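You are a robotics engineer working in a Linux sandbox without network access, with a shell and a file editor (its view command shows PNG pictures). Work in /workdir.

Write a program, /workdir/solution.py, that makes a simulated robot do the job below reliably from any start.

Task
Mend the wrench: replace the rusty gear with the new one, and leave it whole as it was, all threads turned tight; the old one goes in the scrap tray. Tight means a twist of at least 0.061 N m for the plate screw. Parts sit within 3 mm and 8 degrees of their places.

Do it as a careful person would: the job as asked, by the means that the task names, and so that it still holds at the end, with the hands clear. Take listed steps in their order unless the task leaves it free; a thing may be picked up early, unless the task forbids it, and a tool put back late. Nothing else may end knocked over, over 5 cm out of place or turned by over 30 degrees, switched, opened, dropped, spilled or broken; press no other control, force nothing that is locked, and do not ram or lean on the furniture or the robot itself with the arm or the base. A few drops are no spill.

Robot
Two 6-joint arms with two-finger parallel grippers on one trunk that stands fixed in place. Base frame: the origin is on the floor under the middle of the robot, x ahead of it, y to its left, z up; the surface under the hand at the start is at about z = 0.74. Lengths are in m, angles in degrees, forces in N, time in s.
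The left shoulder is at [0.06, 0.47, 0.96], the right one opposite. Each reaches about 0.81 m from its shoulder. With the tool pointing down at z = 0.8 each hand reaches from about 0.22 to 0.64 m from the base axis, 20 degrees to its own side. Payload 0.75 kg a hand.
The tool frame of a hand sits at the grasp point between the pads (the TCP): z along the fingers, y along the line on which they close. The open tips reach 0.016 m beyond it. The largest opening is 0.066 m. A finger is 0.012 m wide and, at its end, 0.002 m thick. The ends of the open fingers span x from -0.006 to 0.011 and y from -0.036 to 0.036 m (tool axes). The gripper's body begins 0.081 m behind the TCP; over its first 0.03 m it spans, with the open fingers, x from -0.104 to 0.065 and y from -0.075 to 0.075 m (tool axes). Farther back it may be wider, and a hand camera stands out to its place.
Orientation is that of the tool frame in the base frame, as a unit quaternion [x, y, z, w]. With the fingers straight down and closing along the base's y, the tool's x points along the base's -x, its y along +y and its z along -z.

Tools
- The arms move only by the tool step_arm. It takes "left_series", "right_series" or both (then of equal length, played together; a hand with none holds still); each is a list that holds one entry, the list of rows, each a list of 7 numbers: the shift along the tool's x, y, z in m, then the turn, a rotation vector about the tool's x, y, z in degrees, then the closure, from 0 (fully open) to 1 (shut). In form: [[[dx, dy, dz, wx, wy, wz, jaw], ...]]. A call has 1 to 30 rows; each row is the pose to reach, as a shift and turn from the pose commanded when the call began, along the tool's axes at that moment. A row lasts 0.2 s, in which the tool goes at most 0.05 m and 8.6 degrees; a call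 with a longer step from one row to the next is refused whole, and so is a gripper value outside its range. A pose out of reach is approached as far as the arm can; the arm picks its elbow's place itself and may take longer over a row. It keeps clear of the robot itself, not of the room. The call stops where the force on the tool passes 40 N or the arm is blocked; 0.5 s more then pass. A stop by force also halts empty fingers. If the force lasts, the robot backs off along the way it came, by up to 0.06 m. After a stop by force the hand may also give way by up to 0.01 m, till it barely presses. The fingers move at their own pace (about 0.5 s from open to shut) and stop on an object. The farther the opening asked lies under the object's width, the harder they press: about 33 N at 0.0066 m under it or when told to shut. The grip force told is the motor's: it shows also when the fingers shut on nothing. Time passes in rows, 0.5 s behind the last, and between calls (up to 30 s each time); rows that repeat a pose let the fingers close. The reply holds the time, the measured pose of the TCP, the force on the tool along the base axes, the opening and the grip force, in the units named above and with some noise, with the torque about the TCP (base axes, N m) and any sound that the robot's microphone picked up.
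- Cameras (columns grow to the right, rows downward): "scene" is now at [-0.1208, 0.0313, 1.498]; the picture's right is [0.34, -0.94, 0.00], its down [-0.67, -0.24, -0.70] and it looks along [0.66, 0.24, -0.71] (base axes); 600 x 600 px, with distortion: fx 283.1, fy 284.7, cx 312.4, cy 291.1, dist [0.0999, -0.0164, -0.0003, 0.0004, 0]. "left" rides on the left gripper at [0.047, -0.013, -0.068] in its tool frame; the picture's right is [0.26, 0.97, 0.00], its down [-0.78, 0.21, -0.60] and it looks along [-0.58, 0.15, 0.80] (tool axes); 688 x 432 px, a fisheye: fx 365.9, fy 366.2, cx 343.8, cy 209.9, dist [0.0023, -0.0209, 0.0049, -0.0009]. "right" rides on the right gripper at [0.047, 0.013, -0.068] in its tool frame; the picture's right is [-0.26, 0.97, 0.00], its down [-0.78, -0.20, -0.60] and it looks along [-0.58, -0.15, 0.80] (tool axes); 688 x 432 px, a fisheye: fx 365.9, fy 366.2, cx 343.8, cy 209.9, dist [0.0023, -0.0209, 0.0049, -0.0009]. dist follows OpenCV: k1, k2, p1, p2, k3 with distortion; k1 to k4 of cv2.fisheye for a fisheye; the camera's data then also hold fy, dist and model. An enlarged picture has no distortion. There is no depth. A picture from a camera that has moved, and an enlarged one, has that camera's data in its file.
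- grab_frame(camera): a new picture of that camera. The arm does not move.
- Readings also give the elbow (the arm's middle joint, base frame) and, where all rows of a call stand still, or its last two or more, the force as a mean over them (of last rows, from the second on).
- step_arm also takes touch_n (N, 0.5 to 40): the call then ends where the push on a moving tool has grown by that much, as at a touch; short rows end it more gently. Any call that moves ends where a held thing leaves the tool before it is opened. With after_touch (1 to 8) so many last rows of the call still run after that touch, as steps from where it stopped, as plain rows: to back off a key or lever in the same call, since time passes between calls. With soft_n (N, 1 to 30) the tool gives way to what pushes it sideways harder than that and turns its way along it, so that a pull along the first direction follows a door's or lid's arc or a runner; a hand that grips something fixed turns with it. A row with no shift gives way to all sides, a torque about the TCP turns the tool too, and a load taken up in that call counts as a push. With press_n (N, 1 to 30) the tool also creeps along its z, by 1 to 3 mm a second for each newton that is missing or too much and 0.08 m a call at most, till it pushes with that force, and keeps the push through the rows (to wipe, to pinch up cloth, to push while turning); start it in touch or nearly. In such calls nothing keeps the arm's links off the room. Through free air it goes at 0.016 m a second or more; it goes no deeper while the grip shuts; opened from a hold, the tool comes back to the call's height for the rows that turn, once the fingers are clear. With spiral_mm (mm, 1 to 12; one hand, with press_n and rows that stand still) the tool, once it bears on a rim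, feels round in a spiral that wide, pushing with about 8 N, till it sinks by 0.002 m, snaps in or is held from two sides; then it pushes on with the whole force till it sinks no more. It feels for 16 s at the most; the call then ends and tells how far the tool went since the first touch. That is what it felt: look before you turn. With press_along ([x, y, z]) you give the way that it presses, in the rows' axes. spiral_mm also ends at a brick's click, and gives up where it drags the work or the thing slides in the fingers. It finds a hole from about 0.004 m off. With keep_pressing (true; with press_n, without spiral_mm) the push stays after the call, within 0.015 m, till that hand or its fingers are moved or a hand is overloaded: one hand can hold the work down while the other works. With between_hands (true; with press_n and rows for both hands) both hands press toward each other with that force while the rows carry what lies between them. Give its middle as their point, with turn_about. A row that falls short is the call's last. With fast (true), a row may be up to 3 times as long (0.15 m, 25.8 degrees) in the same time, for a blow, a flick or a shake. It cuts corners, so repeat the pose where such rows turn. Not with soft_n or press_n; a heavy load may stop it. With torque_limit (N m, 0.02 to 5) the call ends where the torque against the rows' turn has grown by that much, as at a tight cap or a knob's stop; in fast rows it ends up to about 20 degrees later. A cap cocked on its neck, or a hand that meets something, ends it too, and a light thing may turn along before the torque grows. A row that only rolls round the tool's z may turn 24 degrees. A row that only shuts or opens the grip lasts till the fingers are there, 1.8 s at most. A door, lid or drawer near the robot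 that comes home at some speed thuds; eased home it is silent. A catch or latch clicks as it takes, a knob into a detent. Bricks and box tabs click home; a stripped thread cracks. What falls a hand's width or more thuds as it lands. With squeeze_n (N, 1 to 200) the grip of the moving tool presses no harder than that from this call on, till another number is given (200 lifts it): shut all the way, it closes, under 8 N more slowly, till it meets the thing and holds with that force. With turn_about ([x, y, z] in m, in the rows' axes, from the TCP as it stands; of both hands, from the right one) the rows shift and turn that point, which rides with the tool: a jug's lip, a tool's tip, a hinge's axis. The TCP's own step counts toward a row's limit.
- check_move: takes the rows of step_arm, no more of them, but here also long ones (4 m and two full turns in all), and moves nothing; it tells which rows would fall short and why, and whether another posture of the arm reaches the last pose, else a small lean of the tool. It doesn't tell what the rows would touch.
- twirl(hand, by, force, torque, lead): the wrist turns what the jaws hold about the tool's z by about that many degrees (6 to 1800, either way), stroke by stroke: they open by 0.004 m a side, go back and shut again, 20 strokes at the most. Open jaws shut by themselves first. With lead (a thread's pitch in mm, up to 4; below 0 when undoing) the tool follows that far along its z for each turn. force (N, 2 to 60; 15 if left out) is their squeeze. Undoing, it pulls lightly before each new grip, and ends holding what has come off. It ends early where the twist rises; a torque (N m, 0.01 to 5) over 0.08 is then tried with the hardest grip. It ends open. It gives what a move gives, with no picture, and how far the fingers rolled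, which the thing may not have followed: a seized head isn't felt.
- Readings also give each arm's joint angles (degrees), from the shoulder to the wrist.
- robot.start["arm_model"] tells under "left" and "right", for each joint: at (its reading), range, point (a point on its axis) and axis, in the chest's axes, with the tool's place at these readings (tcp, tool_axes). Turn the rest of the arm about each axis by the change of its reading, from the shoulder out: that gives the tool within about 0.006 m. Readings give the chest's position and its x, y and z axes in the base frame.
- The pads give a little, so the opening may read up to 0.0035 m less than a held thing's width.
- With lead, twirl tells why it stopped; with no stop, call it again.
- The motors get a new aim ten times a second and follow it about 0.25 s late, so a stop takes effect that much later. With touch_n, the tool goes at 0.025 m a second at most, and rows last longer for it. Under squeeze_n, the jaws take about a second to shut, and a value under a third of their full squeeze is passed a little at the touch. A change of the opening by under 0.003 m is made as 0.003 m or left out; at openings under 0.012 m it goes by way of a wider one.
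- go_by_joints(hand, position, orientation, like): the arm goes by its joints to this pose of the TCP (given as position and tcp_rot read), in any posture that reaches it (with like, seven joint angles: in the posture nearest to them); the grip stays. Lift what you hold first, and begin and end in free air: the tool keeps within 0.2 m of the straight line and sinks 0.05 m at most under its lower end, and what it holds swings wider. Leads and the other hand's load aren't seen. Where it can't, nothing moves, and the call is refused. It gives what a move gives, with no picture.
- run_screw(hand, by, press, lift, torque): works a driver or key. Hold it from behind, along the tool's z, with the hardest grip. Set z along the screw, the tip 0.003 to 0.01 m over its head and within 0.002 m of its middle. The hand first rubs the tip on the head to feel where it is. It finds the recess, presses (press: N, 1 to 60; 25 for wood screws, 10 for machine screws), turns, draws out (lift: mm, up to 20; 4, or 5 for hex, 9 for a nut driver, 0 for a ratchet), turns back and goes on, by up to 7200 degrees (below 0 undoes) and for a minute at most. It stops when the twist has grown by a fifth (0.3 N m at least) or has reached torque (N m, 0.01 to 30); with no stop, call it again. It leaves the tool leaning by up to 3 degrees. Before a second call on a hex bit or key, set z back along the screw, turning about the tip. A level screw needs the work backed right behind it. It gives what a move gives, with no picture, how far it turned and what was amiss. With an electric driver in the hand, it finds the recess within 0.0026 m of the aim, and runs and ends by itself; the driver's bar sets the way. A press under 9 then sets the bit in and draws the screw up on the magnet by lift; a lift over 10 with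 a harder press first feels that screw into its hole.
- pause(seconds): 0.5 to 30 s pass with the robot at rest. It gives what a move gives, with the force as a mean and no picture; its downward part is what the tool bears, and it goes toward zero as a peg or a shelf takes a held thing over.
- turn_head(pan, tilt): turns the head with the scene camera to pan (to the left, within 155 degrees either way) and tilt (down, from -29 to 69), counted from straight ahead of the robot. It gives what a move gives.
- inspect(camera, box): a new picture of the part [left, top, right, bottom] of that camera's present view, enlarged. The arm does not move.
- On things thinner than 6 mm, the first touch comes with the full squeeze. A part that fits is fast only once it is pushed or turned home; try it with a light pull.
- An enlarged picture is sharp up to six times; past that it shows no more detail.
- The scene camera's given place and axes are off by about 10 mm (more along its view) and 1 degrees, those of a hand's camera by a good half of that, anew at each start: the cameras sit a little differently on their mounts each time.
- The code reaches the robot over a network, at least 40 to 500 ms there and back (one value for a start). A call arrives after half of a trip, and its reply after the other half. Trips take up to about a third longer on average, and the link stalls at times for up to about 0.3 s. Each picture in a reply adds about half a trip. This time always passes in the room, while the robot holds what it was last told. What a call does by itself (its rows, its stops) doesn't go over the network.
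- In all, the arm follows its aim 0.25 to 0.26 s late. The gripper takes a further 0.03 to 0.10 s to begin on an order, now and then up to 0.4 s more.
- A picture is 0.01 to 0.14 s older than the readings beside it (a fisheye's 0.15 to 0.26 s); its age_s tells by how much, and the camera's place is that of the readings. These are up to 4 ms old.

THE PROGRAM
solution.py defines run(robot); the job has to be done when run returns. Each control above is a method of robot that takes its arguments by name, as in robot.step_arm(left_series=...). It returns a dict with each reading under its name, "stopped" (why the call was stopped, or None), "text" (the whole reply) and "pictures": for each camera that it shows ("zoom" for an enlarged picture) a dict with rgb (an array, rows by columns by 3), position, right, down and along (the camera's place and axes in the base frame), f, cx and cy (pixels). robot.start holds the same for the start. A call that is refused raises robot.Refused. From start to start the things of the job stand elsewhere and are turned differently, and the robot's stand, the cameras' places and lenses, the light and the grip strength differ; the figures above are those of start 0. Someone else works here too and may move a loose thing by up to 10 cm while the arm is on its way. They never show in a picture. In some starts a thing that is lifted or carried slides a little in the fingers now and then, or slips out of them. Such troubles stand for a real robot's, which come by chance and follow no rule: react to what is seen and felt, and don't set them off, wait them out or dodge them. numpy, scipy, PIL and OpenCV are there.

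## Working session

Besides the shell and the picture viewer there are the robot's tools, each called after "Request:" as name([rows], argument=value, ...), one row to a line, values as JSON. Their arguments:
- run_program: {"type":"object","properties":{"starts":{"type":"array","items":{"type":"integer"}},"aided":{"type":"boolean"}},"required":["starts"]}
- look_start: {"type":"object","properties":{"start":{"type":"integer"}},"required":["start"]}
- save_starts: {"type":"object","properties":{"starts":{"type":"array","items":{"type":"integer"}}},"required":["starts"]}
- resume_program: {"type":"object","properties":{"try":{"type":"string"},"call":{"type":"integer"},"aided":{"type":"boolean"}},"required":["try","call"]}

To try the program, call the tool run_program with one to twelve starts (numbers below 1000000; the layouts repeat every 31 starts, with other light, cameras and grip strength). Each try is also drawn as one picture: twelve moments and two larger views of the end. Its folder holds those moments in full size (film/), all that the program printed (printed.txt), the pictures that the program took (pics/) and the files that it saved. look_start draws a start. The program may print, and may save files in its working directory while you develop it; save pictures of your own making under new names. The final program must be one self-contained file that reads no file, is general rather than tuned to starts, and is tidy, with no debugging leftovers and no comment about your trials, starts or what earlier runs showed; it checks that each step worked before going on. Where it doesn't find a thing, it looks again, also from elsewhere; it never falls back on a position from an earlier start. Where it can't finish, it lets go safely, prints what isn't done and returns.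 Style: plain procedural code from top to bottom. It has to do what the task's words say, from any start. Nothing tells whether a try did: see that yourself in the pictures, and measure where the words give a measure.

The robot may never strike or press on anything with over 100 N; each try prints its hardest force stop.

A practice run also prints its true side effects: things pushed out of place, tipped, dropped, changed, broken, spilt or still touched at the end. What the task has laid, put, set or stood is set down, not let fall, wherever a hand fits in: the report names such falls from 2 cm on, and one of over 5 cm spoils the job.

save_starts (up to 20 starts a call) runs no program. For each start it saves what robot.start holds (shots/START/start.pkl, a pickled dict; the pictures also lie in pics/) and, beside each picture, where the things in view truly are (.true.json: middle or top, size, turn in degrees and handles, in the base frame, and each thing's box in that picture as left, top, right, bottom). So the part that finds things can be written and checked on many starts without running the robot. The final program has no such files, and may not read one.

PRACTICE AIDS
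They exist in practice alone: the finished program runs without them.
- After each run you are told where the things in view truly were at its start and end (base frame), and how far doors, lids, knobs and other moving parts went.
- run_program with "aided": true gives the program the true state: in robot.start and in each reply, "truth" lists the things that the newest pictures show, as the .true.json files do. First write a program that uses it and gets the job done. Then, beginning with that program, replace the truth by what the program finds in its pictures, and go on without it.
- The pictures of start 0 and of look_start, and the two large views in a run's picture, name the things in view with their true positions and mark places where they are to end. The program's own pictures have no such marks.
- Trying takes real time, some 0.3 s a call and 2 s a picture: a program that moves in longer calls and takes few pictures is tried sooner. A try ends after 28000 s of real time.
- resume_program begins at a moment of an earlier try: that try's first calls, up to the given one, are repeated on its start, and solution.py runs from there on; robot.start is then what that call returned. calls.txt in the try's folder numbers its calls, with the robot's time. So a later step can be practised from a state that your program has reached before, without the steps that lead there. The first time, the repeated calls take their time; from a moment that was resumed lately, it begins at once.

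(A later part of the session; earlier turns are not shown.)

```bash
cd /workdir && cat src/a_math.py src/b_shape.py src/c_fit.py src/d_kin.py
```

```text
from types import SimpleNamespace

import cv2
import numpy as np
from scipy.linalg import block_diag
from scipy.ndimage import gaussian_filter1d, maximum_filter1d
from scipy.signal import fftconvolve
from scipy.spatial import ConvexHull, KDTree
from scipy.spatial.transform import Rotation

MM = 0.001
DEG = np.pi / 180
UP = np.array([0.0, 0.0, 1.0])


# ---------------------------------------------------------------- poses

def turn(vector):
    return Rotation.from_rotvec(vector).as_matrix()


def turn_vector(matrix):
    return Rotation.from_matrix(matrix[:3, :3]).as_rotvec()


def frame(place=(0, 0, 0), axes=None):
    pose = np.eye(4)
    pose[:3, 3] = place
    if axes is not None:
        pose[:3, :3] = axes
    return pose


def yawed(degrees):
    return frame(axes=turn(UP * degrees * DEG))


def inverse(pose):
    return frame(-pose[:3, :3].T @ pose[:3, 3], pose[:3, :3].T)


def carry(pose, points):
    return np.asarray(points, float) @ pose[:3, :3].T + pose[:3, 3]


def nudged(pose, step):
    """The pose shifted, and turned about its own origin, along its parent's axes."""
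    return frame(pose[:3, 3] + step[:3], turn(step[3:]) @ pose[:3, :3])


def gap(goal, pose):
    """The step that nudges pose onto goal."""
    return np.r_[goal[:3, 3] - pose[:3, 3], turn_vector(goal[:3, :3] @ pose[:3, :3].T)]


def unit(vectors):
    return vectors / (np.linalg.norm(vectors, axis=-1, keepdims=True) + 1e-12)


def squared_up(axes):
    u, _, v = np.linalg.svd(axes)
    return u @ v


def spread(shift_mm, turn_deg):
    """A pose covariance from standard deviations, one number or three for each half."""
    return np.diag(np.r_[np.ones(3) * shift_mm * MM, np.ones(3) * turn_deg * DEG] ** 2)


# ---------------------------------------------------------------- cameras

def told_camera(picture):
    axes = np.array([picture["right"], picture["down"], picture["along"]]).T
    return frame(picture["position"], squared_up(axes))


def project(picture, points):
    """Pixels of points given in the camera's own axes."""
    x, y, z = np.moveaxis(np.asarray(points, float), -1, 0)
    k = picture.get("dist")
    if picture.get("model") == "fisheye":
        r = np.hypot(x, y) + 1e-12
        angle = np.arctan2(r, z)
        scale = angle * np.polyval([k[3], k[2], k[1], k[0], 1], np.minimum(angle, 1.3) ** 2) / r
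        x, y = x * scale, y * scale
    else:
        x, y = x / np.maximum(z, 1e-4), y / np.maximum(z, 1e-4)
        if k is not None:
            r2 = np.minimum(x * x + y * y, 3.0)
            scale = np.polyval([k[4], k[1], k[0], 1], r2)
            x, y = (x * scale + 2 * k[2] * x * y + k[3] * (r2 + 2 * x * x),
                    y * scale + 2 * k[3] * x * y + k[2] * (r2 + 2 * y * y))
    return np.stack([picture["f"] * x + picture["cx"] - 0.5,
                     picture.get("fy", picture["f"]) * y + picture["cy"] - 0.5], -1)


# ---------------------------------------------------------------- shapes
# A shape is a list of pieces. A piece has edge samples (point, tangent, the normals of the two
# faces that meet there, fillet, look as an outline, look as a crease) and may hide what is behind it.

NONE, WOOD, MAT, RED, DARK, LIGHT, ANY, RUST = range(8)


def disc(radius, count=48):
    angle = (np.arange(count) + 0.5) * 2 * np.pi / count
    return radius * np.stack([np.cos(angle), np.sin(angle)], 1)


def oblong(x0, x1, y0, y1):
    return np.array([[x0, y0], [x1, y0], [x1, y1], [x0, y1]])


def pear(big, small, length):
    """The outline round a circle at the origin and a smaller one that lies length along -y."""
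    lean = np.arcsin((big - small) / length)
    upper = np.linspace(-lean, np.pi + lean, 40)
    lower = np.linspace(np.pi + lean, 2 * np.pi - lean, 30)
    return np.vstack([big * np.stack([np.cos(upper), np.sin(upper)], 1),
                      small * np.stack([np.cos(lower), np.sin(lower)], 1) - [0, length]])


def edge(a, b, first, second, outline, crease=NONE, fillet=0.0, pitch=1.5 * MM):
    a, b = np.asarray(a, float), np.asarray(b, float)
    count = int(np.linalg.norm(b - a) / pitch + 0.437) or 1
    points = a + (np.arange(count)[:, None] + 0.5) / count * (b - a)
    rest = np.r_[unit(b - a), first, second, fillet, outline, crease]
    return np.hstack([points, np.tile(rest, (count, 1))])


def piece(edges=(), corners=None):
    part = {"edges": np.vstack([np.zeros((0, 15)), *edges])}
    if corners is not None:
        part.update(corners=corners, planes=np.unique(ConvexHull(corners).equations.round(7), axis=0),
                    middle=corners.mean(0), reach=np.linalg.norm(corners - corners.mean(0), axis=1).max())
    return part


def bare(shape):
    """The shape without edges: it only hides what is behind it."""
    return [{**part, **piece()} for part in shape]


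def solids(shape):
    return [part for part in shape if "corners" in part]


def prism(outline, z0, z1, top=NONE, side=NONE, foot=NONE, crease=NONE, fillet=0.0, pitch=1.5 * MM):
    """An upright convex prism; top, side, foot and crease tell how those edges look."""
    along = unit(np.roll(outline, -1, 0) - outline)
    normal = np.stack([along[:, 1], -along[:, 0], 0 * along[:, 0]], 1)
    before = np.roll(normal, 1, 0)
    core = outline - fillet * ((normal + before) / (1 + np.sum(normal * before, 1))[:, None])[:, :2]
    low, high = z0 + fillet, z1 - fillet
    edges = []
    for a, b, n, m in zip(core, np.roll(core, -1, 0), normal, before):
        edges.append(edge([*a, high], [*b, high], UP, n, top, crease, fillet, pitch))
        edges.append(edge([*a, low], [*b, low], -UP, n, foot, NONE, fillet, pitch))
        edges.append(edge([*a, low], [*a, high], m, n, side, NONE, fillet, pitch))
    edges = [e for e in edges if e[0, 13] or e[0, 14]]
    return piece(edges, np.array([[*p, z] for p in outline for z in (z0, z1)]))


def line_on_top(outline, z, look, pitch=1.5 * MM, closed=True):
    """A level line, such as a hole's rim; look tells how its inside differs from its outside."""
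    edges = []
    for a, b in list(zip(outline, np.roll(outline, -1, 0)))[:None if closed else -1]:
        out = unit(np.array([b[1] - a[1], a[0] - b[0], 0]))
        edges.append(edge([*a, z], [*b, z], UP, unit(UP + 0.01 * out), NONE, look, 0.0, pitch))
    return piece(edges)


def facing_edges(shape, pose, eye):
    """The edge samples of a shape that face the eye: points, tangents, outward directions, looks."""
    table = np.vstack([p["edges"] for p in shape])
    points, tangent, first, second = (table[:, i:i + 3] for i in (0, 3, 6, 9))
    sight = unit(carry(inverse(pose), eye) - points)
    a, b = np.sum(sight * first, 1), np.sum(sight * second, 1)
    outline = (a > 0) != (b > 0)
    look = np.where(outline, table[:, 13], np.where(a > 0, table[:, 14], NONE)).astype(int)
    out = unit(np.cross(tangent, sight))
    out *= np.sign(np.sum(out * np.where(outline[:, None], first + second, second - first), 1))[:, None]
    points = points + table[:, 12:13] * np.where(outline[:, None], out, unit(first + second))
    return carry(pose, points), tangent @ pose[:3, :3].T, out @ pose[:3, :3].T, look


def hidden(points, eye, shape, pose):
    """Which points lie behind the shape, seen from the eye."""
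    back = inverse(pose)
    points, eye = carry(back, points), carry(back, eye)
    ray = eye - points
    sight = unit(ray)
    result = np.zeros(len(points), bool)
    for part in solids(shape):
        to_eye = eye - part["middle"]
        near = np.flatnonzero((sight @ to_eye) ** 2 > to_eye @ to_eye - part["reach"] ** 2)
        if not len(near):
            continue
        height = points[near] @ part["planes"][:, :3].T + part["planes"][:, 3]
        rate = ray[near] @ part["planes"][:, :3].T + 1e-15
        crossing = -height / rate
        enter = np.where(rate < 0, crossing, 0).max(1, initial=0)
        leave = np.where(rate > 0, crossing, 1).min(1, initial=1)
        result[near] |= enter < leave
    return result


# ---------------------------------------------------------------- fitting shapes to pictures

def edge_strength(strip, look):
    """How much each place along the strips (inside to outside) looks like the wanted edge, 0 to 1."""
    slope = gaussian_filter1d(strip, 1.0, axis=1, order=1, mode="nearest")
    padded = np.pad(strip, ((0, 0), (3, 3), (0, 0)), mode="edge")
    inner, outer = padded[:, :-6] + 4, padded[:, 6:] + 4
    level = np.maximum(inner.mean(2), outer.mean(2)) + 12
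    red, green, blue = np.moveaxis(slope, 2, 0)
    light = slope.mean(2)
    warm_in, warm_out = (np.log(c[..., 0] / c[..., 2]) for c in (inner, outer))
    red_in, red_out = (np.log(c[..., 0] / c[..., 1]) for c in (inner, outer))
    size = np.linalg.norm(slope, axis=2) / np.sqrt(3)
    choices = {WOOD: (0.6 * (blue - red), (warm_in > 0.05) & (warm_out < 0.05)),
               MAT: (0.6 * (red - blue), (warm_in < -0.1) & (warm_out > warm_in + 0.2)),
               RED: (0.6 * (green - red), (red_in > 0.55) & (inner[..., 0] > 35)),
               RUST: (0.7 * (blue - red), (warm_in > 0.25) & (warm_out < warm_in - 0.2)),
               DARK: (light, True), LIGHT: (-light, True), ANY: (size, True)}
    response = np.zeros(size.shape)
    strength = np.zeros(size.shape)
    for kind, (value, fits) in choices.items():
        rows = look == kind
        response[rows] = value[rows]
        contrast = np.maximum(value * fits / level, 0)[rows]
        strength[rows] = contrast ** 2 / (contrast ** 2 + 0.06 ** 2)
    return response, strength


def edge_candidates(image, pixels, normals, look, reach):
    """For each sample, the offsets (px) and strengths of the likeliest edges along its normal."""
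    steps = np.arange(-reach - 2, reach + 3)
    across = normals[:, ::-1] * [1, -1]
    strip = 0
    for aside in (-2, -1, 0, 1, 2):
        at = (pixels + aside * across)[:, None] + steps[:, None] * normals[:, None]
        strip = strip + cv2.remap(image, at.astype(np.float32), None, cv2.INTER_LINEAR,
                                  borderMode=cv2.BORDER_REPLICATE) / 5
    response, strength = edge_strength(strip, look)
    strength[(response < maximum_filter1d(response, 3, axis=1)) | (strength < 0.08)] = 0
    strength[:, :2] = strength[:, -2:] = 0
    best = np.clip(np.argsort(-strength, 1)[:, :4], 1, len(steps) - 2)
    left, mid, right = (np.take_along_axis(response, best + i, 1) for i in (-1, 0, 1))
    fine = np.clip(0.5 * (right - left) / np.maximum(2 * mid - left - right, 1e-6), -0.5, 0.5)
    return steps[best] + fine, np.take_along_axis(strength, best, 1)


def samples_in_view(picture, camera, shape, pose, blockers):
    """The edge samples that the picture should show, with their pixels, normals and pixel gradients."""
    if not shape:
        return None
    eye = camera[:3, 3]
    points, tangent, out, look = facing_edges(shape, pose, eye)
    back = inverse(camera)
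    pixels = project(picture, carry(back, points))
    size = np.array(picture["rgb"].shape[1::-1])
    index = np.flatnonzero((look != NONE) & np.all((pixels > 4) & (pixels < size - 5), 1)
                           & (carry(back, points)[:, 2] > 0.01))
    margin = np.linalg.norm(points[index] - eye, axis=1)[:, None] * 3 / picture["f"] * out[index]
    lifted = points[index] + 1.5 * MM * unit(eye - points[index])
    covered = np.zeros(len(index), bool)
    for other, other_pose in blockers:
        outside, inside = np.split(hidden(np.vstack([lifted + margin, lifted - margin]), eye, other, other_pose), 2)
        covered |= outside if other_pose is pose else outside | inside
    index = index[~covered]
    if not len(index):
        return None
    points, pixels = points[index], pixels[index]
    slopes = np.stack([project(picture, carry(back, points + 1e-5 * axis)) - pixels for axis in np.eye(3)], 2) / 1e-5
    normals = unit(np.einsum("nij,nj->ni", slopes, tangent[index]))[:, ::-1] * [1, -1]
    normals *= np.sign(np.einsum("ni,nij,nj->n", normals, slopes, out[index]))[:, None]
    keep = np.sort(np.unique(np.c_[pixels // 4, np.round(normals)].astype(int), axis=0, return_index=True)[1])
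    return {"points": points[keep], "pixels": pixels[keep], "normals": normals[keep],
            "look": look[index][keep], "gradient": np.einsum("ni,nij->nj", normals, slopes)[keep]}


def settle(rows, offsets, strengths, step, widths):
    """Soft matching of samples to edges, from wide to narrow; step is in units of the prior."""
    for width in widths:
        miss = offsets - (rows @ step)[:, None]
        weight = strengths * np.exp(-0.5 * (miss / width) ** 2)
        weight /= weight.sum(1, keepdims=True) + 0.25
        noise = max(2.0, width) ** 2
        normal = rows.T @ (rows * weight.sum(1)[:, None]) / noise + np.eye(len(step))
        step = np.linalg.solve(normal, rows.T @ (weight * offsets).sum(1) / noise)
    miss = offsets - (rows @ step)[:, None]
    match = (strengths * np.exp(-0.5 * (miss / widths[-1]) ** 2)).max(1)
    return step, normal, match


def best_step(rows, offsets, strengths, step, doubt):
    """The step that puts most samples on edges, tried from several draws of the prior."""
    widths = np.geomspace(max(doubt / 2, 1.5), 1.0, 9)
    starts = [step]
    if doubt > 3:
        draws = np.random.default_rng(0).normal(size=(1500, len(step)))
        some = slice(None, None, len(rows) // 250 + 1)
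        miss = offsets[some] - (draws @ rows[some].T)[:, :, None]
        score = (strengths[some] / (1 + (miss / (doubt / 4)) ** 2)).max(2).sum(1)
        starts += list(draws[np.argsort(-score)[:8]])
    results = [settle(rows, offsets, strengths, s, widths if i == 0 else widths[2:]) for i, s in enumerate(starts)]
    return max(results, key=lambda r: r[2].sum() - r[0] @ r[0])


def root_of(covariance):
    values, vectors = np.linalg.eigh(covariance)
    keep = values > 1e-12
    return vectors[:, keep] * np.sqrt(values[keep])


def poses_after(things, roots, step):
    """Each thing's pose on the board after the step, and the axes of what it is on."""
    poses, axes = {None: frame()}, {}
    while len(axes) < len(things):
        for name, thing in things.items():
            if name not in poses and thing["on"] in poses:
                poses[name] = poses[thing["on"]] @ nudged(thing["pose"], roots[name] @ step)
                axes[name] = poses[thing["on"]][:3, :3]
    return poses, axes


def pixel_slopes(seen, name, things, roots, poses, axes):
    """How the samples move across their edges with the step, if they are fixed to this thing."""
    rows = 0
    while name is not None:
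        lever = np.cross(seen["points"] - poses[name][:3, 3], seen["gradient"])
        rows = rows + np.hstack([seen["gradient"] @ axes[name], lever @ axes[name]]) @ roots[name]
        name = things[name]["on"]
    return rows


def fit(pictures, things):
    """Fit the poses of the things to pictures taken by the thing named "camera", or from their own "eye".

    A thing has a shape, the name of the thing it is on, its pose there and a doubt (covariance).
    Returns for each its pose and doubt, how many samples were shown, and the share that met an edge.
    """
    images = [p["rgb"].astype(np.float32) for p in pictures]
    roots = dict(zip(things, np.split(block_diag(*[root_of(t["doubt"]) for t in things.values()]), len(things))))
    step = np.zeros(roots["camera"].shape[1])
    normal, owners, match, doubt = np.eye(len(step)), np.array([""]), np.zeros(1), None
    for _ in range(7):
        poses, axes = poses_after(things, roots, step)
        blockers = [(t["shape"], poses[n]) for n, t in things.items() if t["shape"]]
        batches = []
        for picture, image in zip(pictures, images):
            for name, thing in things.items():
                seen = samples_in_view(picture, picture.get("eye", poses["camera"]), thing["shape"], poses[name], blockers)
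                if seen:
                    rows, own = (pixel_slopes(seen, n, things, roots, poses, axes) for n in (name, "camera"))
                    batches.append((name, image, seen, rows - own))
        if not batches:
            break
        rows = np.vstack([b[3] for b in batches])
        owners = np.concatenate([[b[0]] * len(b[3]) for b in batches])
        doubts = [doubt or np.median(np.linalg.norm(b[3], axis=1)) for b in batches]
        found = [edge_candidates(image, seen["pixels"], seen["normals"], seen["look"], int(np.clip(2.5 * d, 5, 90)))
                 for (_, image, seen, _), d in zip(batches, doubts)]
        offsets = np.vstack([f[0] for f in found]) + (rows @ step)[:, None]
        before = step
        step, normal, match = best_step(rows, offsets, np.vstack([f[1] for f in found]), step, max(doubts))
        moved = np.abs(rows @ (step - before)).max()
        if moved < 1 and max(doubts) <= 3:
            break
        doubt = min(max(doubts) / 2, max(moved / 3, 2))
    covariance = np.linalg.inv(normal)
    return {name: {"pose": nudged(thing["pose"], roots[name] @ step),
                   "doubt": roots[name] @ covariance @ roots[name].T,
                   "shown": int(np.sum(owners == name)),
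                   "share": np.sum(match[owners == name] > 0.2) / max(np.sum(owners == name), 20)}
            for name, thing in things.items()}

# ---------------------------------------------------------------- arm kinematics

JOINTS = [0, 1, 3, 4, 5, 6]


def arm_of(start, hand):
    model = start["arm_model"][hand]
    chest = frame(start["chest position"], squared_up(np.array(start["chest axes"]).T))
    return {"at": np.array(model["at"])[JOINTS] * DEG,
            "range": np.array(model["range"])[JOINTS] * DEG,
            "point": carry(chest, np.array(model["point"])[JOINTS]),
            "axis": unit(np.array(model["axis"])[JOINTS]) @ chest[:3, :3].T,
            "tool": chest @ frame(model["tcp"], squared_up(np.array(model["tool_axes"]).T))}


def forward(arm, angles):
    """The tool's pose at these joint angles, and its Jacobian."""
    pose, axes, points = np.eye(4), [], []
    spins = turn(arm["axis"] * (angles - arm["at"])[:, None])
    for axis, point, spin in zip(arm["axis"], arm["point"], spins):
        axes.append(pose[:3, :3] @ axis)
        points.append(carry(pose, point))
        pose = pose @ frame(point - spin @ point, spin)
    pose = pose @ arm["tool"]
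    return pose, np.hstack([np.cross(axes, pose[:3, 3] - np.array(points)), axes]).T


def angles_for(arm, goal, angles):
    """The joint angles nearest to the given ones that put the tool at, or near, the goal."""
    for _ in range(50):
        pose, jacobian = forward(arm, angles)
        error = gap(goal, pose)
        if np.abs(error).max() < 1e-6:
            break
        change = np.linalg.solve(jacobian.T @ jacobian + 1e-7 * np.eye(6), jacobian.T @ error)
        angles = np.clip(angles + change * min(1, 0.25 / np.abs(change).max()), *arm["range"].T)
    return angles


def overreach(arm, goal):
    """How far the wrist lies beyond easy reach, with the tool at the goal."""
    shoulder, elbow, wrist = arm["point"][[1, 2, 4]]
    reach = 0.978 * (np.linalg.norm(elbow - shoulder) + np.linalg.norm(wrist - elbow))
    return np.linalg.norm(carry(goal @ inverse(arm["tool"]), wrist) - shoulder) - reach
```

```bash
cd /workdir && cat src/e_things.py src/g_eye.py
```

```text
# ---------------------------------------------------------------- the things of the job
# The board's frame has its origin on the mat under the gear's axis; the wrench's handle lies along -y.

MAT_EDGE = oblong(-123, 193, -428.5, 288) * MM
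STEM = np.array([0, -29.25, 0]) * MM
BODY_TOP, PLATE_TOP = 28 * MM, 32 * MM


def block(x0, x1, y0, y1, height):
    return prism(oblong(x0, x1, y0, y1) * MM, 0, height * MM, WOOD, WOOD, WOOD, fillet=0.9 * MM)


def finger(side):
    tip = np.array([[-1.46, -0.06, 16], [8.57, -0.06, 16], [8.57, 1.64, 16], [-1.46, 1.64, 16]])
    root = tip + 40 * np.array([[-0.354, 0.099, -1], [0.115, 0.099, -1], [0.197, 0.446, -1], [-0.354, 0.446, -1]])
    heel = np.array([[-32, 0, -62], [22, 0, -62], [22, 45, -62], [-32, 45, -62], [18, 26, -30]])
    tip, root, heel = (c * [MM, side * MM, MM] for c in (tip, root, heel))
    normal = unit(np.cross(np.roll(tip, -1, 0) - tip, root - tip))
    normal *= np.sign(np.sum(normal * (tip - tip.mean(0)), 1))[:, None]
    edges = [edge(tip[i], tip[(i + 1) % 4], UP, normal[i], DARK, pitch=0.5 * MM) for i in range(4)]
    edges += [edge(tip[i], root[i], normal[i - 1], normal[i], DARK, pitch=MM) for i in range(4)]
    return [piece(edges, np.vstack([tip, root])), piece([], np.vstack([root, heel]))]


def gear(outline, facet):
    angle = np.arange(96) * np.pi / 48
    zigzag = np.tile([21.77, 20.4], 48)[:, None] * np.stack([np.cos(angle), np.sin(angle)], 1)
    facets = [line_on_top(carry(yawed(yaw), [[out, -6, 0], [out, 6, 0]])[:, :2] * MM, z * MM, facet, 0.75 * MM, False)
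              for yaw in (0, 90, 180, 270) for out, z in ((8.15, 55), (9.5, 53.6))]
    return [prism(oblong(-9.5, 9.5, -9.5, 9.5) * MM, 34 * MM, (54.8 if outline else 53.4) * MM, outline, outline, fillet=1.5 * MM),
            prism(disc(13.15 * MM, 24), 21.7 * MM, 34 * MM), prism(disc(20 * MM, 24), 0, 21.2 * MM),
            line_on_top(zigzag * MM, 21.7 * MM, facet), *facets]


BOARD = [line_on_top(MAT_EDGE, 0, MAT, pitch=8 * MM),
         block(32.65, 43.6, -8, 16, 11), block(-43.6, -32.65, -8, 16, 11), block(-10, 10, 32.7, 42.7, 11),
         block(14.8, 25.5, -247.4, -223.4, 11), block(-25.5, -14.8, -247.4, -223.4, 11),
         block(-10, 10, -282, -272, 11), block(83, 107, -270, -205, 9),
         block(-110, -50, 107, 113, 8), block(-110, -50, 167, 173, 8)]
BODY = [prism(pear(32, 23, 45.1) * MM, 0, BODY_TOP, top=ANY, crease=ANY),
        prism(oblong(-14, 14, -270, -68) * MM, 0, 25 * MM),
        line_on_top(np.array([[-12.95, -24], [-12.95, -35.9], [12.95, -35.9], [12.95, -24]]) * MM, BODY_TOP, DARK, closed=False)]
PAWL = [prism(oblong(-2.35, 2.35, -3.6, 3.6) * MM, BODY_TOP, 41.2 * MM, top=ANY, side=ANY, crease=ANY, pitch=0.6 * MM),
        line_on_top(oblong(-1.55, 1.55, -2.8, 2.8) * MM, 42 * MM, ANY, pitch=0.6 * MM)]
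PLATE = [prism(pear(30, 21, 45.1) * MM, 0, 4 * MM, top=ANY, foot=ANY), prism(disc(17.5 * MM, 24), 4 * MM, 12 * MM)]
LEVER = [prism(disc(7 * MM), 0.3 * MM, 13 * MM, RED, RED, fillet=0.5 * MM, pitch=MM),
         prism(np.array([[-2.4, -24.9], [2.4, -24.9], [3.95, -5], [-3.95, -5]]) * MM, 0.3 * MM, 13 * MM, RED, RED,
               fillet=0.5 * MM, pitch=MM)]
SCREW = [prism(disc(4.25 * MM, 32), 0, 4.5 * MM, top=ANY, side=ANY, foot=ANY, crease=ANY, fillet=0.4 * MM, pitch=0.5 * MM),
         prism(disc(2.45 * MM, 16), -12.5 * MM, 0, side=ANY, pitch=0.5 * MM), line_on_top(disc(2.15 * MM, 24), 4.5 * MM, ANY, 0.5 * MM)]
TRAY = [prism(np.vstack([disc(10 * MM, 16)[4 * i:4 * i + 4] + corner for i, corner in
                         enumerate(oblong(40, -40, 47.5, -47.5) * MM)]), 0, 28 * MM, top=RED, foot=RED, fillet=MM, pitch=3 * MM)]
FINGERS = {side: finger(side) for side in (-1, 1)}
SHAPES = {"board": BOARD, "body": BODY, "pawl": PAWL, "plate": PLATE, "lever": LEVER, "tray": TRAY,
          "near screw": SCREW, "far screw": SCREW, "rusty gear": gear(RUST, NONE), "new gear": gear(NONE, ANY)}

# What each part of the whole wrench sits on, and where.
SEATS = {"pawl": ("body", STEM), "plate": ("body", UP * BODY_TOP), "lever": ("pawl", UP * PLATE_TOP),
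         "rusty gear": ("body", UP * 6 * MM), "new gear": ("body", UP * 6 * MM),
         "near screw": ("plate", np.array([-12, -50, 4]) * MM), "far screw": ("plate", np.array([12, -50, 4]) * MM)}
SCREWS = ("near screw", "far screw")


# ---------------------------------------------------------------- looking

def enlarged(name, picture, camera, point, radius):
    """An enlarged picture of what lies within the radius round a point."""
    seen = carry(inverse(camera), point)
    size = np.array(picture["rgb"].shape[1::-1])
    half = np.clip(picture["f"] * radius / np.linalg.norm(seen), size[0] / 12, size[1] / 2 - 1)
    middle = np.clip(project(picture, seen), half, size - half)
    return cell.robot.inspect(camera=name, box=[int(v) for v in (*(middle - half), *(middle + half))])["pictures"]["zoom"]


def from_above(picture, camera, points):
    """The colours that the picture shows at a grid of points."""
    pixels = project(picture, carry(inverse(camera), points)).astype(np.float32)
    return cv2.remap(cv2.GaussianBlur(picture["rgb"], (0, 0), 0.8), pixels, None, cv2.INTER_LINEAR).astype(float) + 3


def grid(x0, x1, y0, y1, z, pitch):
    return np.stack(np.broadcast_arrays(np.arange(x0, x1, pitch)[:, None], np.arange(y0, y1, pitch), z), -1)


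def is_mat(colours):
    red, green, blue = np.moveaxis(colours, -1, 0)
    return (blue > 1.3 * red) & (green > 1.1 * red) & (blue > 40)


def has_tint(name, colours):
    """Where the colours are those of this thing."""
    red, green, blue = np.moveaxis(colours, -1, 0)
    light = colours.mean(-1) / np.median(np.r_[colours[is_mat(colours)].ravel(), 80])
    warm = np.log(red / blue)
    return {"lever": (red > 2 * green) & (green < 1.35 * blue),
            "tray": (red > 1.6 * green) & (green > 1.35 * blue) & (light > 0.7),
            "plate": (light < 0.5) & (np.abs(warm) < 0.4),
            "new gear": (light > 1.2) & (np.abs(warm) < 0.3),
            "rusty gear": (red > 1.35 * green) & (green > 1.1 * blue) & (light < 0.9)}[name]


def blobs(mask, least=1):
    """The mask's connected parts, largest first."""
    count, labels, stats, _ = cv2.connectedComponentsWithStats(mask.astype(np.uint8))
    return [labels == i for i in sorted(range(1, count), key=lambda i: -stats[i, 4]) if stats[i, 4] >= least]


def thing(shape, on, pose, doubt=None):
    return {"shape": shape, "on": on, "pose": pose, "doubt": spread(0, 0) if doubt is None else doubt}


def flat(shift_mm, turn_deg):
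    """The doubt of a thing that can only slide and turn on a level top."""
    return spread([shift_mm, shift_mm, 0], [0, 0, turn_deg])


def known_things(doubts):
    """The board, the wrench, what is held, and the loose things that have a doubt."""
    names = [n for n in cell.places if bottom_of(n) in ("board", "body", "hand", *doubts)]
    return {n: thing(SHAPES[n], *cell.places[n], doubts.get(n)) for n in names}


def finger_things(on, outlined):
    return {f"finger {side}": thing(shape if outlined else bare(shape), on, frame([0, side * opening() / 2, 0]))
            for side, shape in FINGERS.items()}


def find_board():
    """Find the board in the scene camera; returns its rough pose in the base frame, or None."""
    picture = cell.robot.grab_frame(camera="scene")["pictures"]["scene"]
    camera = told_camera(picture)
    points = grid(0.1, 0.9, -0.7, 0.7, 0.75, 3 * MM)
    for mat in blobs(is_mat(from_above(picture, camera, points)), 8000)[:2]:
        middle, sides, angle = cv2.minAreaRect(points[mat][:, :2].astype(np.float32))
        yaw = (angle + 90 * (sides[0] > sides[1]) + 90) % 180 - 90
        close = enlarged("scene", picture, camera, [*middle, 0.75], 0.4)
        for half_turn in (0, 180):
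            board = frame([*middle, 0.75]) @ yawed(yaw + half_turn) @ frame([*-MAT_EDGE.mean(0), 0])
            things = {"camera": thing([], None, inverse(board) @ camera, spread(12, 0.8)), **known_things({})}
            result = fit([close], things)
            if result["board"]["share"] > 0.6:
                cell.overview = {**close, "eye": result["camera"]["pose"]}
                return camera @ inverse(cell.overview["eye"])
    return None


def look_at_fingers():
    picture = cell.robot.grab_frame(camera="left")["pictures"]["left"]
    camera, slopes = camera_model(None)
    fingers = finger_things(None, True)
    doubt = slopes @ cell.error_doubt @ slopes.T + spread(1, 0.3)
    result = fit([picture], {"camera": thing([], None, camera, doubt), **fingers})
    seen = min(result[name]["share"] for name in fingers) > 0.6
    if seen:
        calibrate(None, result["camera"])
    return seen


def take_pictures(point, radius):
    """The hand camera's view, and the same enlarged round a point."""
    cell.pictures = [cell.robot.grab_frame(camera="left")["pictures"]["left"]]
    if point is not None:
        cell.pictures.append(enlarged("left", cell.pictures[0], camera_model(read_angles())[0], point, radius))


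def look(point=None, radius=0.05, doubts=None):
    """Look, and correct the arm's errors and the things' places. Returns the names of the things recognised.

    doubts tells for some things how far off their places may be.
    """
    doubts = {"body": flat(0.7, 0.25), **(doubts or {})}
    cell.trim = np.zeros(3)
    take_pictures(point, radius)
    camera, slopes = camera_model(read_angles())
    result = fit(cell.pictures, {"camera": thing([], None, camera, slopes @ cell.error_doubt @ slopes.T + spread(0.5, 0.15)),
                                 "hand": thing([], "camera", inverse(mount_pose())),
                                 **finger_things("hand", False), **known_things(doubts)})
    camera = result["camera"]["pose"]
    cell.views = [{**picture, "eye": camera} for picture in cell.pictures]
    seen = [name for name in cell.places if name in result and result[name]["share"] > 0.55]
    if "board" in seen and result["board"]["shown"] > 100:
        calibrate(read_angles(), result["camera"])
    if point is not None:
        cell.trim = carry(camera @ inverse(camera_model(read_angles())[0]), point) - point
    for name in set(doubts) & {"body", *seen}:
        cell.places[name] = (cell.places[name][0], result[name]["pose"])
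    return seen


def identify(name, on, guesses, doubt, views=None):
    """Fit a thing, from each guess of its pose, to the last enlarged view or the given ones. Keeps a good best fit."""
    things = {**known_things({}), "hand": thing([], None, tool_pose()), **({} if views else finger_things("hand", False))}
    things = {n: {**t, "shape": bare(t["shape"])} for n, t in things.items() if name not in (n, t["on"])}
    things["camera"] = thing([], None, frame())
    results = [fit(views or cell.views[-1:], {**things, name: thing(SHAPES[name], on, guess, doubt)})[name] for guess in guesses]
    best = max(results, key=lambda result: result["shown"] * (result["share"] - 0.4), default=None)
    found = best is not None and best["share"] > 0.6
    if found:
        cell.places[name] = (on, best["pose"])
    return found


def patches(name, view):
    """Rough poses for a thing, from the patches of its tint in a view, largest first."""
    corners = corners_of(name)
    points = grid(-0.13, 0.19, -0.25, 0.3, min(corners[:, 2].max(), 25 * MM), 1.5 * MM)
    colours = from_above(view, view["eye"], points)
    mask = has_tint(name, colours) & (colours.max(-1) > 4)
    for other, pose in [(BODY, place_of("body")), *((t["shape"], tool_pose() @ t["pose"]) for t in finger_things(None, False).values())]:
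        mask[mask] = ~hidden(points[mask], view["eye"][:3, 3], other, pose)
    area = np.prod(np.ptp(corners, axis=0)[:2]) / (1.5 * MM) ** 2
    poses = []
    for blob in blobs(cv2.morphologyEx(mask.astype(np.uint8), cv2.MORPH_OPEN, np.ones((3, 3))), area / 8):
        middle, sides, angle = cv2.minAreaRect(points[blob][:, :2].astype(np.float32))
        if blob.sum() < 2 * area:
            poses.append(frame([*middle, 0]) @ yawed(angle + 90 * (sides[0] > sides[1])))
    return poses


def gear_guesses(place):
    """The poses at which a gear near this place would have its teeth where the last view shows them."""
    points = grid(-0.05, 0.05, -0.05, 0.05, 21.7 * MM, 0.35 * MM) + place
    ring = grid(-66, 67, -66, 67, 0, 1) @ [0.35 * MM, 0.35j * MM, 0]
    teeth = np.exp(-0.5 * ((np.abs(ring) - 21.1 * MM) / (0.5 * MM)) ** 2 - 48j * np.angle(ring))
    response = fftconvolve(np.log(from_above(cell.views[-1], cell.views[-1]["eye"], points).mean(2)), teeth, "same")
    best = np.unravel_index(np.abs(response).argmax(), response.shape)
    return [frame(points[best] - UP * 21.7 * MM) @ yawed(7.5 * i - np.angle(response[best]) / 48 / DEG) for i in range(12)]


def recognise(name, place):
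    """Make out a loose thing in the last views, near this place."""
    if name.endswith("gear"):
        guesses = gear_guesses(place)
        top = from_above(cell.views[-1], cell.views[-1]["eye"], carry(guesses[0], grid(-5, 5, -5, 5, 55, 1) * MM))
        rusty = np.median(top[..., 0] / top[..., 2]) > 1.5
        return rusty == (name == "rusty gear") and identify(name, None, guesses, flat(0.4, 0.5))
    if name in cell.places and identify(name, None, [place_of(name)], spread([2, 2, 0.3], [0.5, 0.5, 3])):
        return True
    corners = corners_of(name)
    middle = (corners.min(0) + corners.max(0)) / 2 * [1, 1, 0]
    guesses = [pose @ yawed(yaw) @ frame(-middle) for pose in patches(name, cell.views[0]) for yaw in (0, 180)
               if np.linalg.norm(pose[:2, 3] - place[:2]) < 45 * MM]
    return identify(name, None, guesses, flat(3, 6))


def ball_contrasts(name):
    """How plainly each face of a gear's square drive shows the detent ball; NaN for the faces turned away."""
    view, face = cell.views[-1], grid(-3.5, 3.6, 41.8, 48.9, -9.5, 0.25)[..., [0, 2, 1]] * MM
    contrasts = np.full(4, np.nan)
    for i in range(4):
        pose = place_of(name) @ yawed(90 * i)
        if unit(carry(inverse(pose), view["eye"][:3, 3]) - face[14, 14])[1] < -0.18:
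            shade = np.log(from_above(view, view["eye"], carry(pose, face)))
            contrasts[i] = np.abs(shade - cv2.GaussianBlur(shade, (0, 0), 6)).mean()
    return contrasts
```

```bash
cd /workdir && cat dev/devkit.py dev/x20.py dev/mk.py dev/lib.py dev/ov.py dev/strokes.py; ls runs | tail -20
```

```text
# ================================================================ development only
import pickle, builtins, time, os
np.set_printoptions(precision=2, suppress=True, linewidth=220)
_f = open('log.txt', 'w')
U6 = np.repeat([MM, DEG], 3)
DEV = SimpleNamespace(limit=1500, stops=0, quiet=False, calls=0, n=0, verbose=True, truth=None, keep=True, last=-1, rec=[])
def log(*a): builtins.print('[%d]' % DEV.calls, *a, file=_f, flush=True)
def p6(T, ref=None): return (gap(T, frame() if ref is None else ref) / U6).round(2)
def t6(T):
    P = T @ DOWN; yaw = np.arctan2(P[1, 0], P[0, 0]) / DEG
    return np.r_[p6(P @ yawed(-yaw))[:5], round(yaw, 1)]
def _dots(im, uv, col, r=.8):
    for u in uv:
        if np.all(np.abs(u) < 5000): cv2.circle(im, (int(u[0]*16), int(u[1]*16)), int(r*16), col, -1, cv2.LINE_AA, 4)
def fitted(things, res):
    T = {n: {**t, 'pose': res[n]['pose']} for n, t in things.items()}
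    return poses_after(T, {n: np.zeros((6, 1)) for n in T}, np.zeros(1))[0]
def overlay(pic, things, res):
    im = (255*(pic['rgb']/255.)**.7).astype(np.uint8)
    poses = fitted(things, res)
    bl = [(t['shape'], poses[n]) for n, t in things.items()]
    for n, t in things.items():
        s = samples_in_view(pic, poses['camera'], t['shape'], poses[n], bl)
        if s:
            o, st = edge_candidates(pic['rgb'].astype(np.float32), s['pixels'], s['normals'], s['look'], 5)
            ok = (st*np.exp(-.5*o**2)).max(1) > .2
            _dots(im, s['pixels'][ok], (0, 255, 0)); _dots(im, s['pixels'][~ok], (255, 0, 255))
    return im
_fit = fit
def fit(pictures, things):
    t0 = time.process_time(); result = _fit(pictures, things); t0 = time.process_time() - t0
    if not DEV.verbose or DEV.quiet: return result
    cam, prior = result['camera']['pose'], things['camera']['pose']
    at = frame([0, 0, .12])
    log('fit %.1fs' % t0, 'cam', p6(cam @ at, prior @ at), ' '.join('%s %d%%/%d' % (n, 100*r['share'], r['shown']) for n, r in result.items() if r['shown']))
    for n, t in things.items():
        if t['doubt'].any() and n != 'camera' and result[n]['shown']:
            P = result[n]['pose']
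            log('    ', n, 'on', t['on'], p6(DOWN @ P if t['on'] == 'hand' else P), 'sd', np.sqrt(np.diag(result[n]['doubt'])) / U6)
    if DEV.keep:
        DEV.n = DEV.n + 1 if DEV.last == DEV.calls else 0; DEV.last = DEV.calls
        if DEV.n == 0: pickle.dump(pictures, open('pic_%04d.pkl' % DEV.calls, 'wb'))
        pickle.dump(dict(result=result, things={n: {k: v for k, v in t.items() if k != 'shape'} for n, t in things.items()}), open('fit_%04d_%d.pkl' % (DEV.calls, DEV.n), 'wb'))
    return result
def _logged(f):
    def g(*a, **k):
        r = f(*a, **k); state(f.__name__ + (' miss %s' % (miss(a[0])[:3] / MM).round(1) if f.__name__ in ('steer', 'glide') else '')); return r
    return g
steer, glide, roll, set_jaws, relax = map(_logged, (steer, glide, roll, set_jaws, relax))
_identify = identify
def identify(name, on, guesses, doubt, views=None):
    DEV.quiet = True; t0 = time.process_time(); R = []
    global fit
    f0 = fit
    def f(p, t):
        r = f0(p, t); R.append(r[name]); return r
    fit = f
    try: ok = _identify(name, on, guesses, doubt, views)
    finally: fit = f0; DEV.quiet = False
    sc = np.array([r['shown'] * (r['share'] - .4) for r in R]); o = np.argsort(-sc)[:4]
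    log('identify', name, ok, len(R), 'guesses %.1fs' % (time.process_time() - t0), o, sc[o].round(), *([p6(R[o[0]]['pose']), '%d%%/%d' % (100 * R[o[0]]['share'], R[o[0]]['shown'])] if R else []))
    return ok
def _traced(f):
    def g(*a, **k):
        log('>>', f.__name__, *[x if isinstance(x, (str, int, float)) else getattr(x, '__name__', '') for x in a], k or ''); r = f(*a, **k)
        if r is not None: log('<<', f.__name__, [p6(x)[[0, 1, 5]] for x in r] if f.__name__ == 'patches' else r)
        return r
    return g
for _n in 'pull_off undo_screws take find find_ball set_down seat park scrap draw_off release stroke stand_up drive_home inspect_screws ball_contrasts patches reach_screw'.split():
    if _n in globals(): globals()[_n] = _traced(globals()[_n])
class Abort(Exception): pass
class Spy:
    def __init__(self, robot): self.r = robot; self.start = robot.start; self.Refused = robot.Refused
    def __getattr__(self, name):
        def f(**kw):
            if name == 'step_arm' and (DEV.calls > DEV.limit or DEV.stops > 3): raise Abort('guard')
            r = getattr(self.r, name)(**kw); DEV.calls += 1
            if 'force on the tool passed' in str(r.get('stopped')): DEV.stops += 1
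            if 'right_series' in kw: log('right', t6(inverse(board_pose()) @ frame(r['right_position'], Rotation.from_quat(r['right_tcp_rot']).as_matrix())) if hasattr(cell, 'board') else '', r.get('right_mean force', r['right_contact_force']), r['right_joint angles'])
            if r.get('truth'): DEV.truth = r['truth']
            extra = [l for l in r['text'].split('\n') if l and not l.startswith(('t:', 'left_', 'right_', 'chest', 'head pan', 'stops so far', 'stopped in', 'left joints allow', 'right joints allow'))]
            if 'left_position' in r and (r['stopped'] or extra): log(name, 'STOP' if r['stopped'] else '', r['stopped'], extra)
            return r
        return f
def state(tag=''):
    r = cell.reading; q = read_angles()
    DEV.rec.append((DEV.calls, tag.split()[0] if tag else '', q, angles_for(cell.arms['left'], cell.command['left'], q) - q, r.get('left_mean force', r['left_contact_force']), r['left_wrist_torque'], r['stopped'], held()))
    if len(DEV.rec) % 10 == 0: pickle.dump(DEV.rec, open('rec.pkl', 'wb'))
    log(tag, 't', r['t'], 'tool', t6(tool_pose()), 'lag', (angles_for(cell.arms['left'], cell.command['left'], q) - q) / DEG, 'F', r.get('left_mean force', r['left_contact_force']), 'T', r['left_wrist_torque'], 'w', r['left_width'], r['left_finger_force'])
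def checkpoint(name):
    d = {k: v for k, v in vars(cell).items() if k not in ('robot', 'reading', 'pictures', 'views', 'overview')}
    d['reading'] = {k: v for k, v in cell.reading.items() if k != 'pictures'}
    pickle.dump((DEV.calls, d), open('cp_%s.pkl' % name, 'wb')); log('CHECKPOINT', name)
def restore(robot):
    robot = Spy(robot); blob = BLOBS[min(BLOBS, key=lambda t: abs(t - robot.start['t']))]
    import base64, zlib
    DEV.calls, d = pickle.loads(zlib.decompress(base64.b64decode(blob))); vars(cell).update(d); cell.robot = robot
def truth(names=None, cam='scene'):
    r = cell.robot.grab_frame(camera=cam); T = r.get('truth')
    if isinstance(T, dict): T = T.get('things', T)
    for t in T or []:
        if t['name'] == 'blue work board': DEV.x0 = t['centre'][0] - .035
    log('   truth', '; '.join('%s (%.0f %.0f %.0f) y%.0f t%.0f' % (t['name'].replace('ratchet cover ', '').replace('red reversing ', ''), (t['centre'][0] - getattr(DEV, 'x0', 0)) / MM, (t['centre'][1] - .088) / MM, (t['foot_top_z'][0] - .752) / MM, (t['yaw'] + 270) % 360 - 180, t['tilt'])
        for t in T or [] if 'centre' in t and not any(n in t['name'] for n in ('board', 'leaflet', 'hex')) and (names is None or any(n in t['name'] for n in names))))
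def snap(point=None, radius=.03):
    p = cell.robot.grab_frame(camera='left')['pictures']['left']
    if point is not None: enlarged('left', p, camera_model(read_angles())[0], point, radius)
def step(tag): log('=====',tag,'t',cell.reading['t'],'slack',cell.slack/DEG); truth(); checkpoint(tag)
_stroke=stroke
def stroke(name,deg,**k):
    r=_stroke(name,deg,**k)
    if deg>0: truth(['screw'],'left')
    return r
STEPS=[('survey',lambda:survey()),('lever',lambda:move('lever',park)),('plate',lambda:move('plate',park)),
  ('rusty',lambda:(find('tray'),move('rusty gear',scrap))),('gear',lambda:move('new gear',seat)),('covered',lambda:move('plate',seat)),
  ('tight',lambda:tighten_screws()),('done',lambda:move('lever',seat))]
def run(robot):
    todo=STEPS
    if BLOBS:
        restore(robot); todo=STEPS[[n for n,_ in STEPS].index(cell.step)+1:]
    else: wake(Spy(robot))
    try:
        for cell.step,f in todo: f(); step(cell.step)
        travel(upright([-.03,0,.12],0),WIDEST); look([0,-.02,.03],.06); stand_back('left')
    except Exception as e:
        import traceback; log(traceback.format_exc()); truth(); snap()
    pickle.dump(DEV.rec, open('rec.pkl', 'wb'))
import sys,glob,base64,zlib,pickle
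# usage: mk.py experiment.py [checkpoint.pkl ...]
src=''.join(open(f).read() for f in sorted(glob.glob('/workdir/src/*.py')))
src+=open('/workdir/dev/devkit.py').read()
B={}
for f in sys.argv[2:]:
    b=open(f,'rb').read(); n,d=pickle.loads(b); print(f,'resume at call',n,'t',d['reading']['t'])
    B[d['reading']['t']]=base64.b64encode(zlib.compress(b)).decode()
src+='BLOBS = %r\n'%B
src+=open(sys.argv[1]).read()
open('/workdir/solution.py','w').write(src); compile(src,'s','exec')
import sys,pickle,json,time,glob
for f in sorted(glob.glob('/workdir/src/*.py')): exec(compile(open(f).read(),f,'exec'))
import os; os.chdir('/tmp'); exec(open('/workdir/dev/devkit.py').read()); os.chdir('/workdir')
sys.path.insert(0,'/workdir/dev')
from geo import save,tile,dots,loadpic
np.set_printoptions(precision=2, suppress=True, linewidth=200)
def log(*a): print(*a)
DEV.verbose=False
DEV.keep=False
def oldfit(run,n): return pickle.load(open(glob.glob(f'/workdir/runs/{run}*/fit_{n:04d}.pkl')[0],'rb'))
def rect(pic,cam,pose,z,x0,x1,y0,y1,res=.1,step=5):
    P=grid(x0*MM,x1*MM,y0*MM,y1*MM,z*MM,res*MM)
    uv=project(pic,carry(inverse(cam)@pose,P)).astype(np.float32)
    im=cv2.remap((255*(pic['rgb']/255.)**.6).astype(np.uint8),uv,None,cv2.INTER_CUBIC)
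    for x in range(int(np.ceil(x0/step))*step,int(x1),step):
        for y in range(int(np.ceil(y0/step))*step,int(y1),step):
            dots(im,[np.array([(y-y0)/res,(x-x0)/res])],(255,255,0) if x==0 or y%25==0 else (0,255,0),1)
    return im

def rundir(run): return glob.glob(f'/workdir/runs/{run}' if '_' in run else f'/workdir/runs/{run}_*')[0]
def loadfit(run,n,k=0):
    d=pickle.load(open(f'{rundir(run)}/fit_{n:04d}_{k}.pkl','rb')); d['pictures']=pickle.load(open(f'{rundir(run)}/pic_{n:04d}.pkl','rb'))
    for name,t in d['things'].items():
        if name.startswith('finger'):
            t['shape']=[p if t['on'] is None else {**p,**piece()} for p in FINGERS[int(name.split()[1])]]
        else: t['shape']=SHAPES.get(name,[])
    return d
def loadcp(run,name):
    n,d=pickle.load(open(f'{rundir(run)}/cp_{name}.pkl','rb')); vars(cell).update(d)
def sheet(ims,cols=3,size=520,labels=None):
    ims=[cv2.resize(im,(size,int(size*im.shape[0]/im.shape[1])),interpolation=cv2.INTER_AREA) for im in ims]
    h=max(im.shape[0] for im in ims); W=np.zeros((h*((len(ims)+cols-1)//cols),cols*size,3),np.uint8)
    for i,im in enumerate(ims):
        if labels: cv2.putText(im,str(labels[i]),(3,14),0,.5,(255,255,0),1,cv2.LINE_AA)
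        W[i//cols*h:i//cols*h+im.shape[0],i%cols*size:(i%cols+1)*size]=im
    cv2.imwrite('/workdir/pics/m.png',W[...,::-1])
exec(open('/workdir/dev/lib.py').read())
# ov.py cols size run:call[:k[:pic]] ...   (r prefix = refit)
ims=[]; run=None
for a in sys.argv[3:]:
    if '_' in a: run=a; continue
    re=a.startswith('r'); p=[int(v) for v in a.lstrip('r').split(':')]+[0,-1][a.count(':'):]
    d=loadfit(run,p[0],p[1]); res=fit(d['pictures'],d['things']) if re else d['result']
    ims.append((run+' '+a,overlay(d['pictures'][p[2]],d['things'],res)))
sheet([i for _,i in ims],int(sys.argv[1]),int(sys.argv[2]),[l for l,_ in ims])
import sys,re
L=open(f'/workdir/runs/{sys.argv[1]}/log.txt').read().split('\n')
sel=sys.argv[2] if len(sys.argv)>2 else ''
cur=None
for i,l in enumerate(L):
    m=re.match(r'\[(\d+)\] >> stroke (\w+) screw (\S+)',l)
    if m: cur=[int(m[1]),m[2],m[3]]; last=''; pre=''; fmax=0
    if cur:
        f=re.search(r' F \[(.*?)\]',l)
        if f: fmax=max(fmax,float(f[1].split(',')[2]))
        if ' steer ' in l: pre=re.search(r'miss (\[.*?\])',l)[1]
        if ' roll ' in l: last=l
        if '<< stroke' in l:
            n=int(l[1:l.index(']')]); z=re.search(r'tool \[(.*?)\]',last); T=re.search(r' T \[(.*?)\] w (\S+)',last); F=re.search(r' F \[(.*?)\]',last)
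            tr=L[i+1].split('truth')[1] if 'truth' in L[i+1] else ''
            tr=[t for t in tr.split(';') if t.strip() and (('(-' in t)==(cur[1]=='near'))]
            if sel=='' or (sel=='-')==(cur[2][0]=='-'):
                print(cur[0],n-cur[0],cur[1],cur[2],pre,'z',z and z[1].split()[2],'Fz',F and F[1].split(',')[2],'max',fmax,'Tz',T and T[1].split(',')[2],'w',T and T[2],l.split('stroke')[1][:26],*[t.replace('plate screw','') for t in tr])
            cur=None
    if 'identify' in l and 'screw' in l: print(l[:170])
023_start0
023_start3
023_start6
024_start6
025_start6
026_start2
026_start6
027_start2
027_start6
028_start0
028_start1
028_start2
028_start3
029_start1
030_start0
030_start1
030_start2
030_start3
030_start4
030_start5
```

```bash
cd /workdir && python3 dev/ov.py 3 520 030_start2 300 303 495 && grep -n "^\[\(29[5-9]\|30[0-5]\)\]" runs/030_start2/log.txt | cut -c1-260
```

```text
360:[295] roll t 492.8 tool [ 10.51 -47.74  49.03  -0.55  -0.84 120.9 ] lag [ 0.47 -2.24  2.46  0.04 -1.37  0.33] F [4.5, -3.7, 2.0] T [0.06, -0.05, -0.12] w 0.0072 32.7
361:[296] set_jaws t 493.9 tool [ 11.08 -47.26  48.72  -0.62  -1.02 121.  ] lag [ 0.51 -2.02  1.96  0.12 -0.92  0.26] F [9.88, -8.74, 3.15] T [0.16, 0.11, -0.12] w 0.0163 0.1
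362:[296] << stroke (True, None)
363:[296] >> inspect_screws 
364:[297] glide miss [ 1.6  1.3 -3.4] t 495.4 tool [  9.32 -48.3   89.42  -1.52  -1.63 121.1 ] lag [ 0.38 -3.66  1.86 -0.07 -1.11 -0.02] F [0.8, -0.5, -4.2] T [-0.04, -0.13, -0.11] w 0.0163 0.1
365:[298] glide miss [-0.4 -2.3 -0.5] t 500.0 tool [-14.66 -42.63  88.48  -0.07  -0.4   -0.2 ] lag [ 0.47 -2.92  1.09 -0.05 -0.64 -0.58] F [4.8, -4.4, -3.2] T [-0.03, 0.06, 0.11] w 0.066 0.1
366:[300] fit 0.3s cam [ 0.07 -0.39  0.   -0.08  0.04 -0.02] board 91%/192 body 75%/95 pawl 36%/120 plate 67%/209 rusty gear 56%/32 near screw 16%/124 far screw 38%/122
367:[300]      body on None [-1.35  1.28  0.    0.    0.    0.03] sd [0.19 0.24 0.   0.   0.   0.14]
368:[300]      plate on body [-0.67 -0.95 28.    0.    0.   -0.04] sd [0.1  0.07 0.   0.   0.   0.17]
369:[301] glide miss [-3.7 -1.  -2.1] t 504.7 tool [  3.11 -58.46  90.09  -1.99  -2.08  90.3 ] lag [ 0.47 -2.16  2.13 -0.11 -1.08  0.12] F [3.6, -4.5, 1.7] T [0.07, 0.07, -0.07] w 0.066 0.0
370:[303] fit 0.2s cam [ 0.45  0.16 -0.23 -0.09  0.1   0.07] board 94%/259 body 81%/144 pawl 64%/117 plate 88%/219 rusty gear 72%/36 near screw 26%/119 far screw 36%/125
371:[303]      body on None [-0.5   0.27  0.    0.    0.   -0.51] sd [0.09 0.12 0.   0.   0.   0.12]
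372:[303]      plate on body [-0.5   0.24 28.    0.    0.   -1.02] sd [0.06 0.06 0.   0.   0.   0.13]
373:[303] identify pawl False 3 guesses 0.1s [2 1 0] [6. 3. 2.] [ -0.16 -29.23   0.     0.     0.    -0.12] 43%/182
374:[303] identify near screw False 34 guesses 3.0s [27 26 14 15] [21. 19. 13. 11.] [-12.2  -43.31  10.05 -38.4   -2.66  -3.47] 49%/221
375:[303] identify far screw True 34 guesses 3.2s [2 3 0 7] [63.  6.  5. -3.] [ 13.35 -48.99   7.54  -0.97   3.24   0.46] 78%/161
376:[303] >> stroke near screw -255 
377:[305] glide miss [-0.7 -1.2 -0.6] t 520.1 tool [ -13.77  -49.82   86.58   -0.16   -0.36 -135.4 ] lag [ 0.43 -3.15  1.54 -0.01 -0.82 -0.66] F [4.5, -4.5, -2.2] T [-0.01, -0.12, 0.12] w 0.0157 0.0
```

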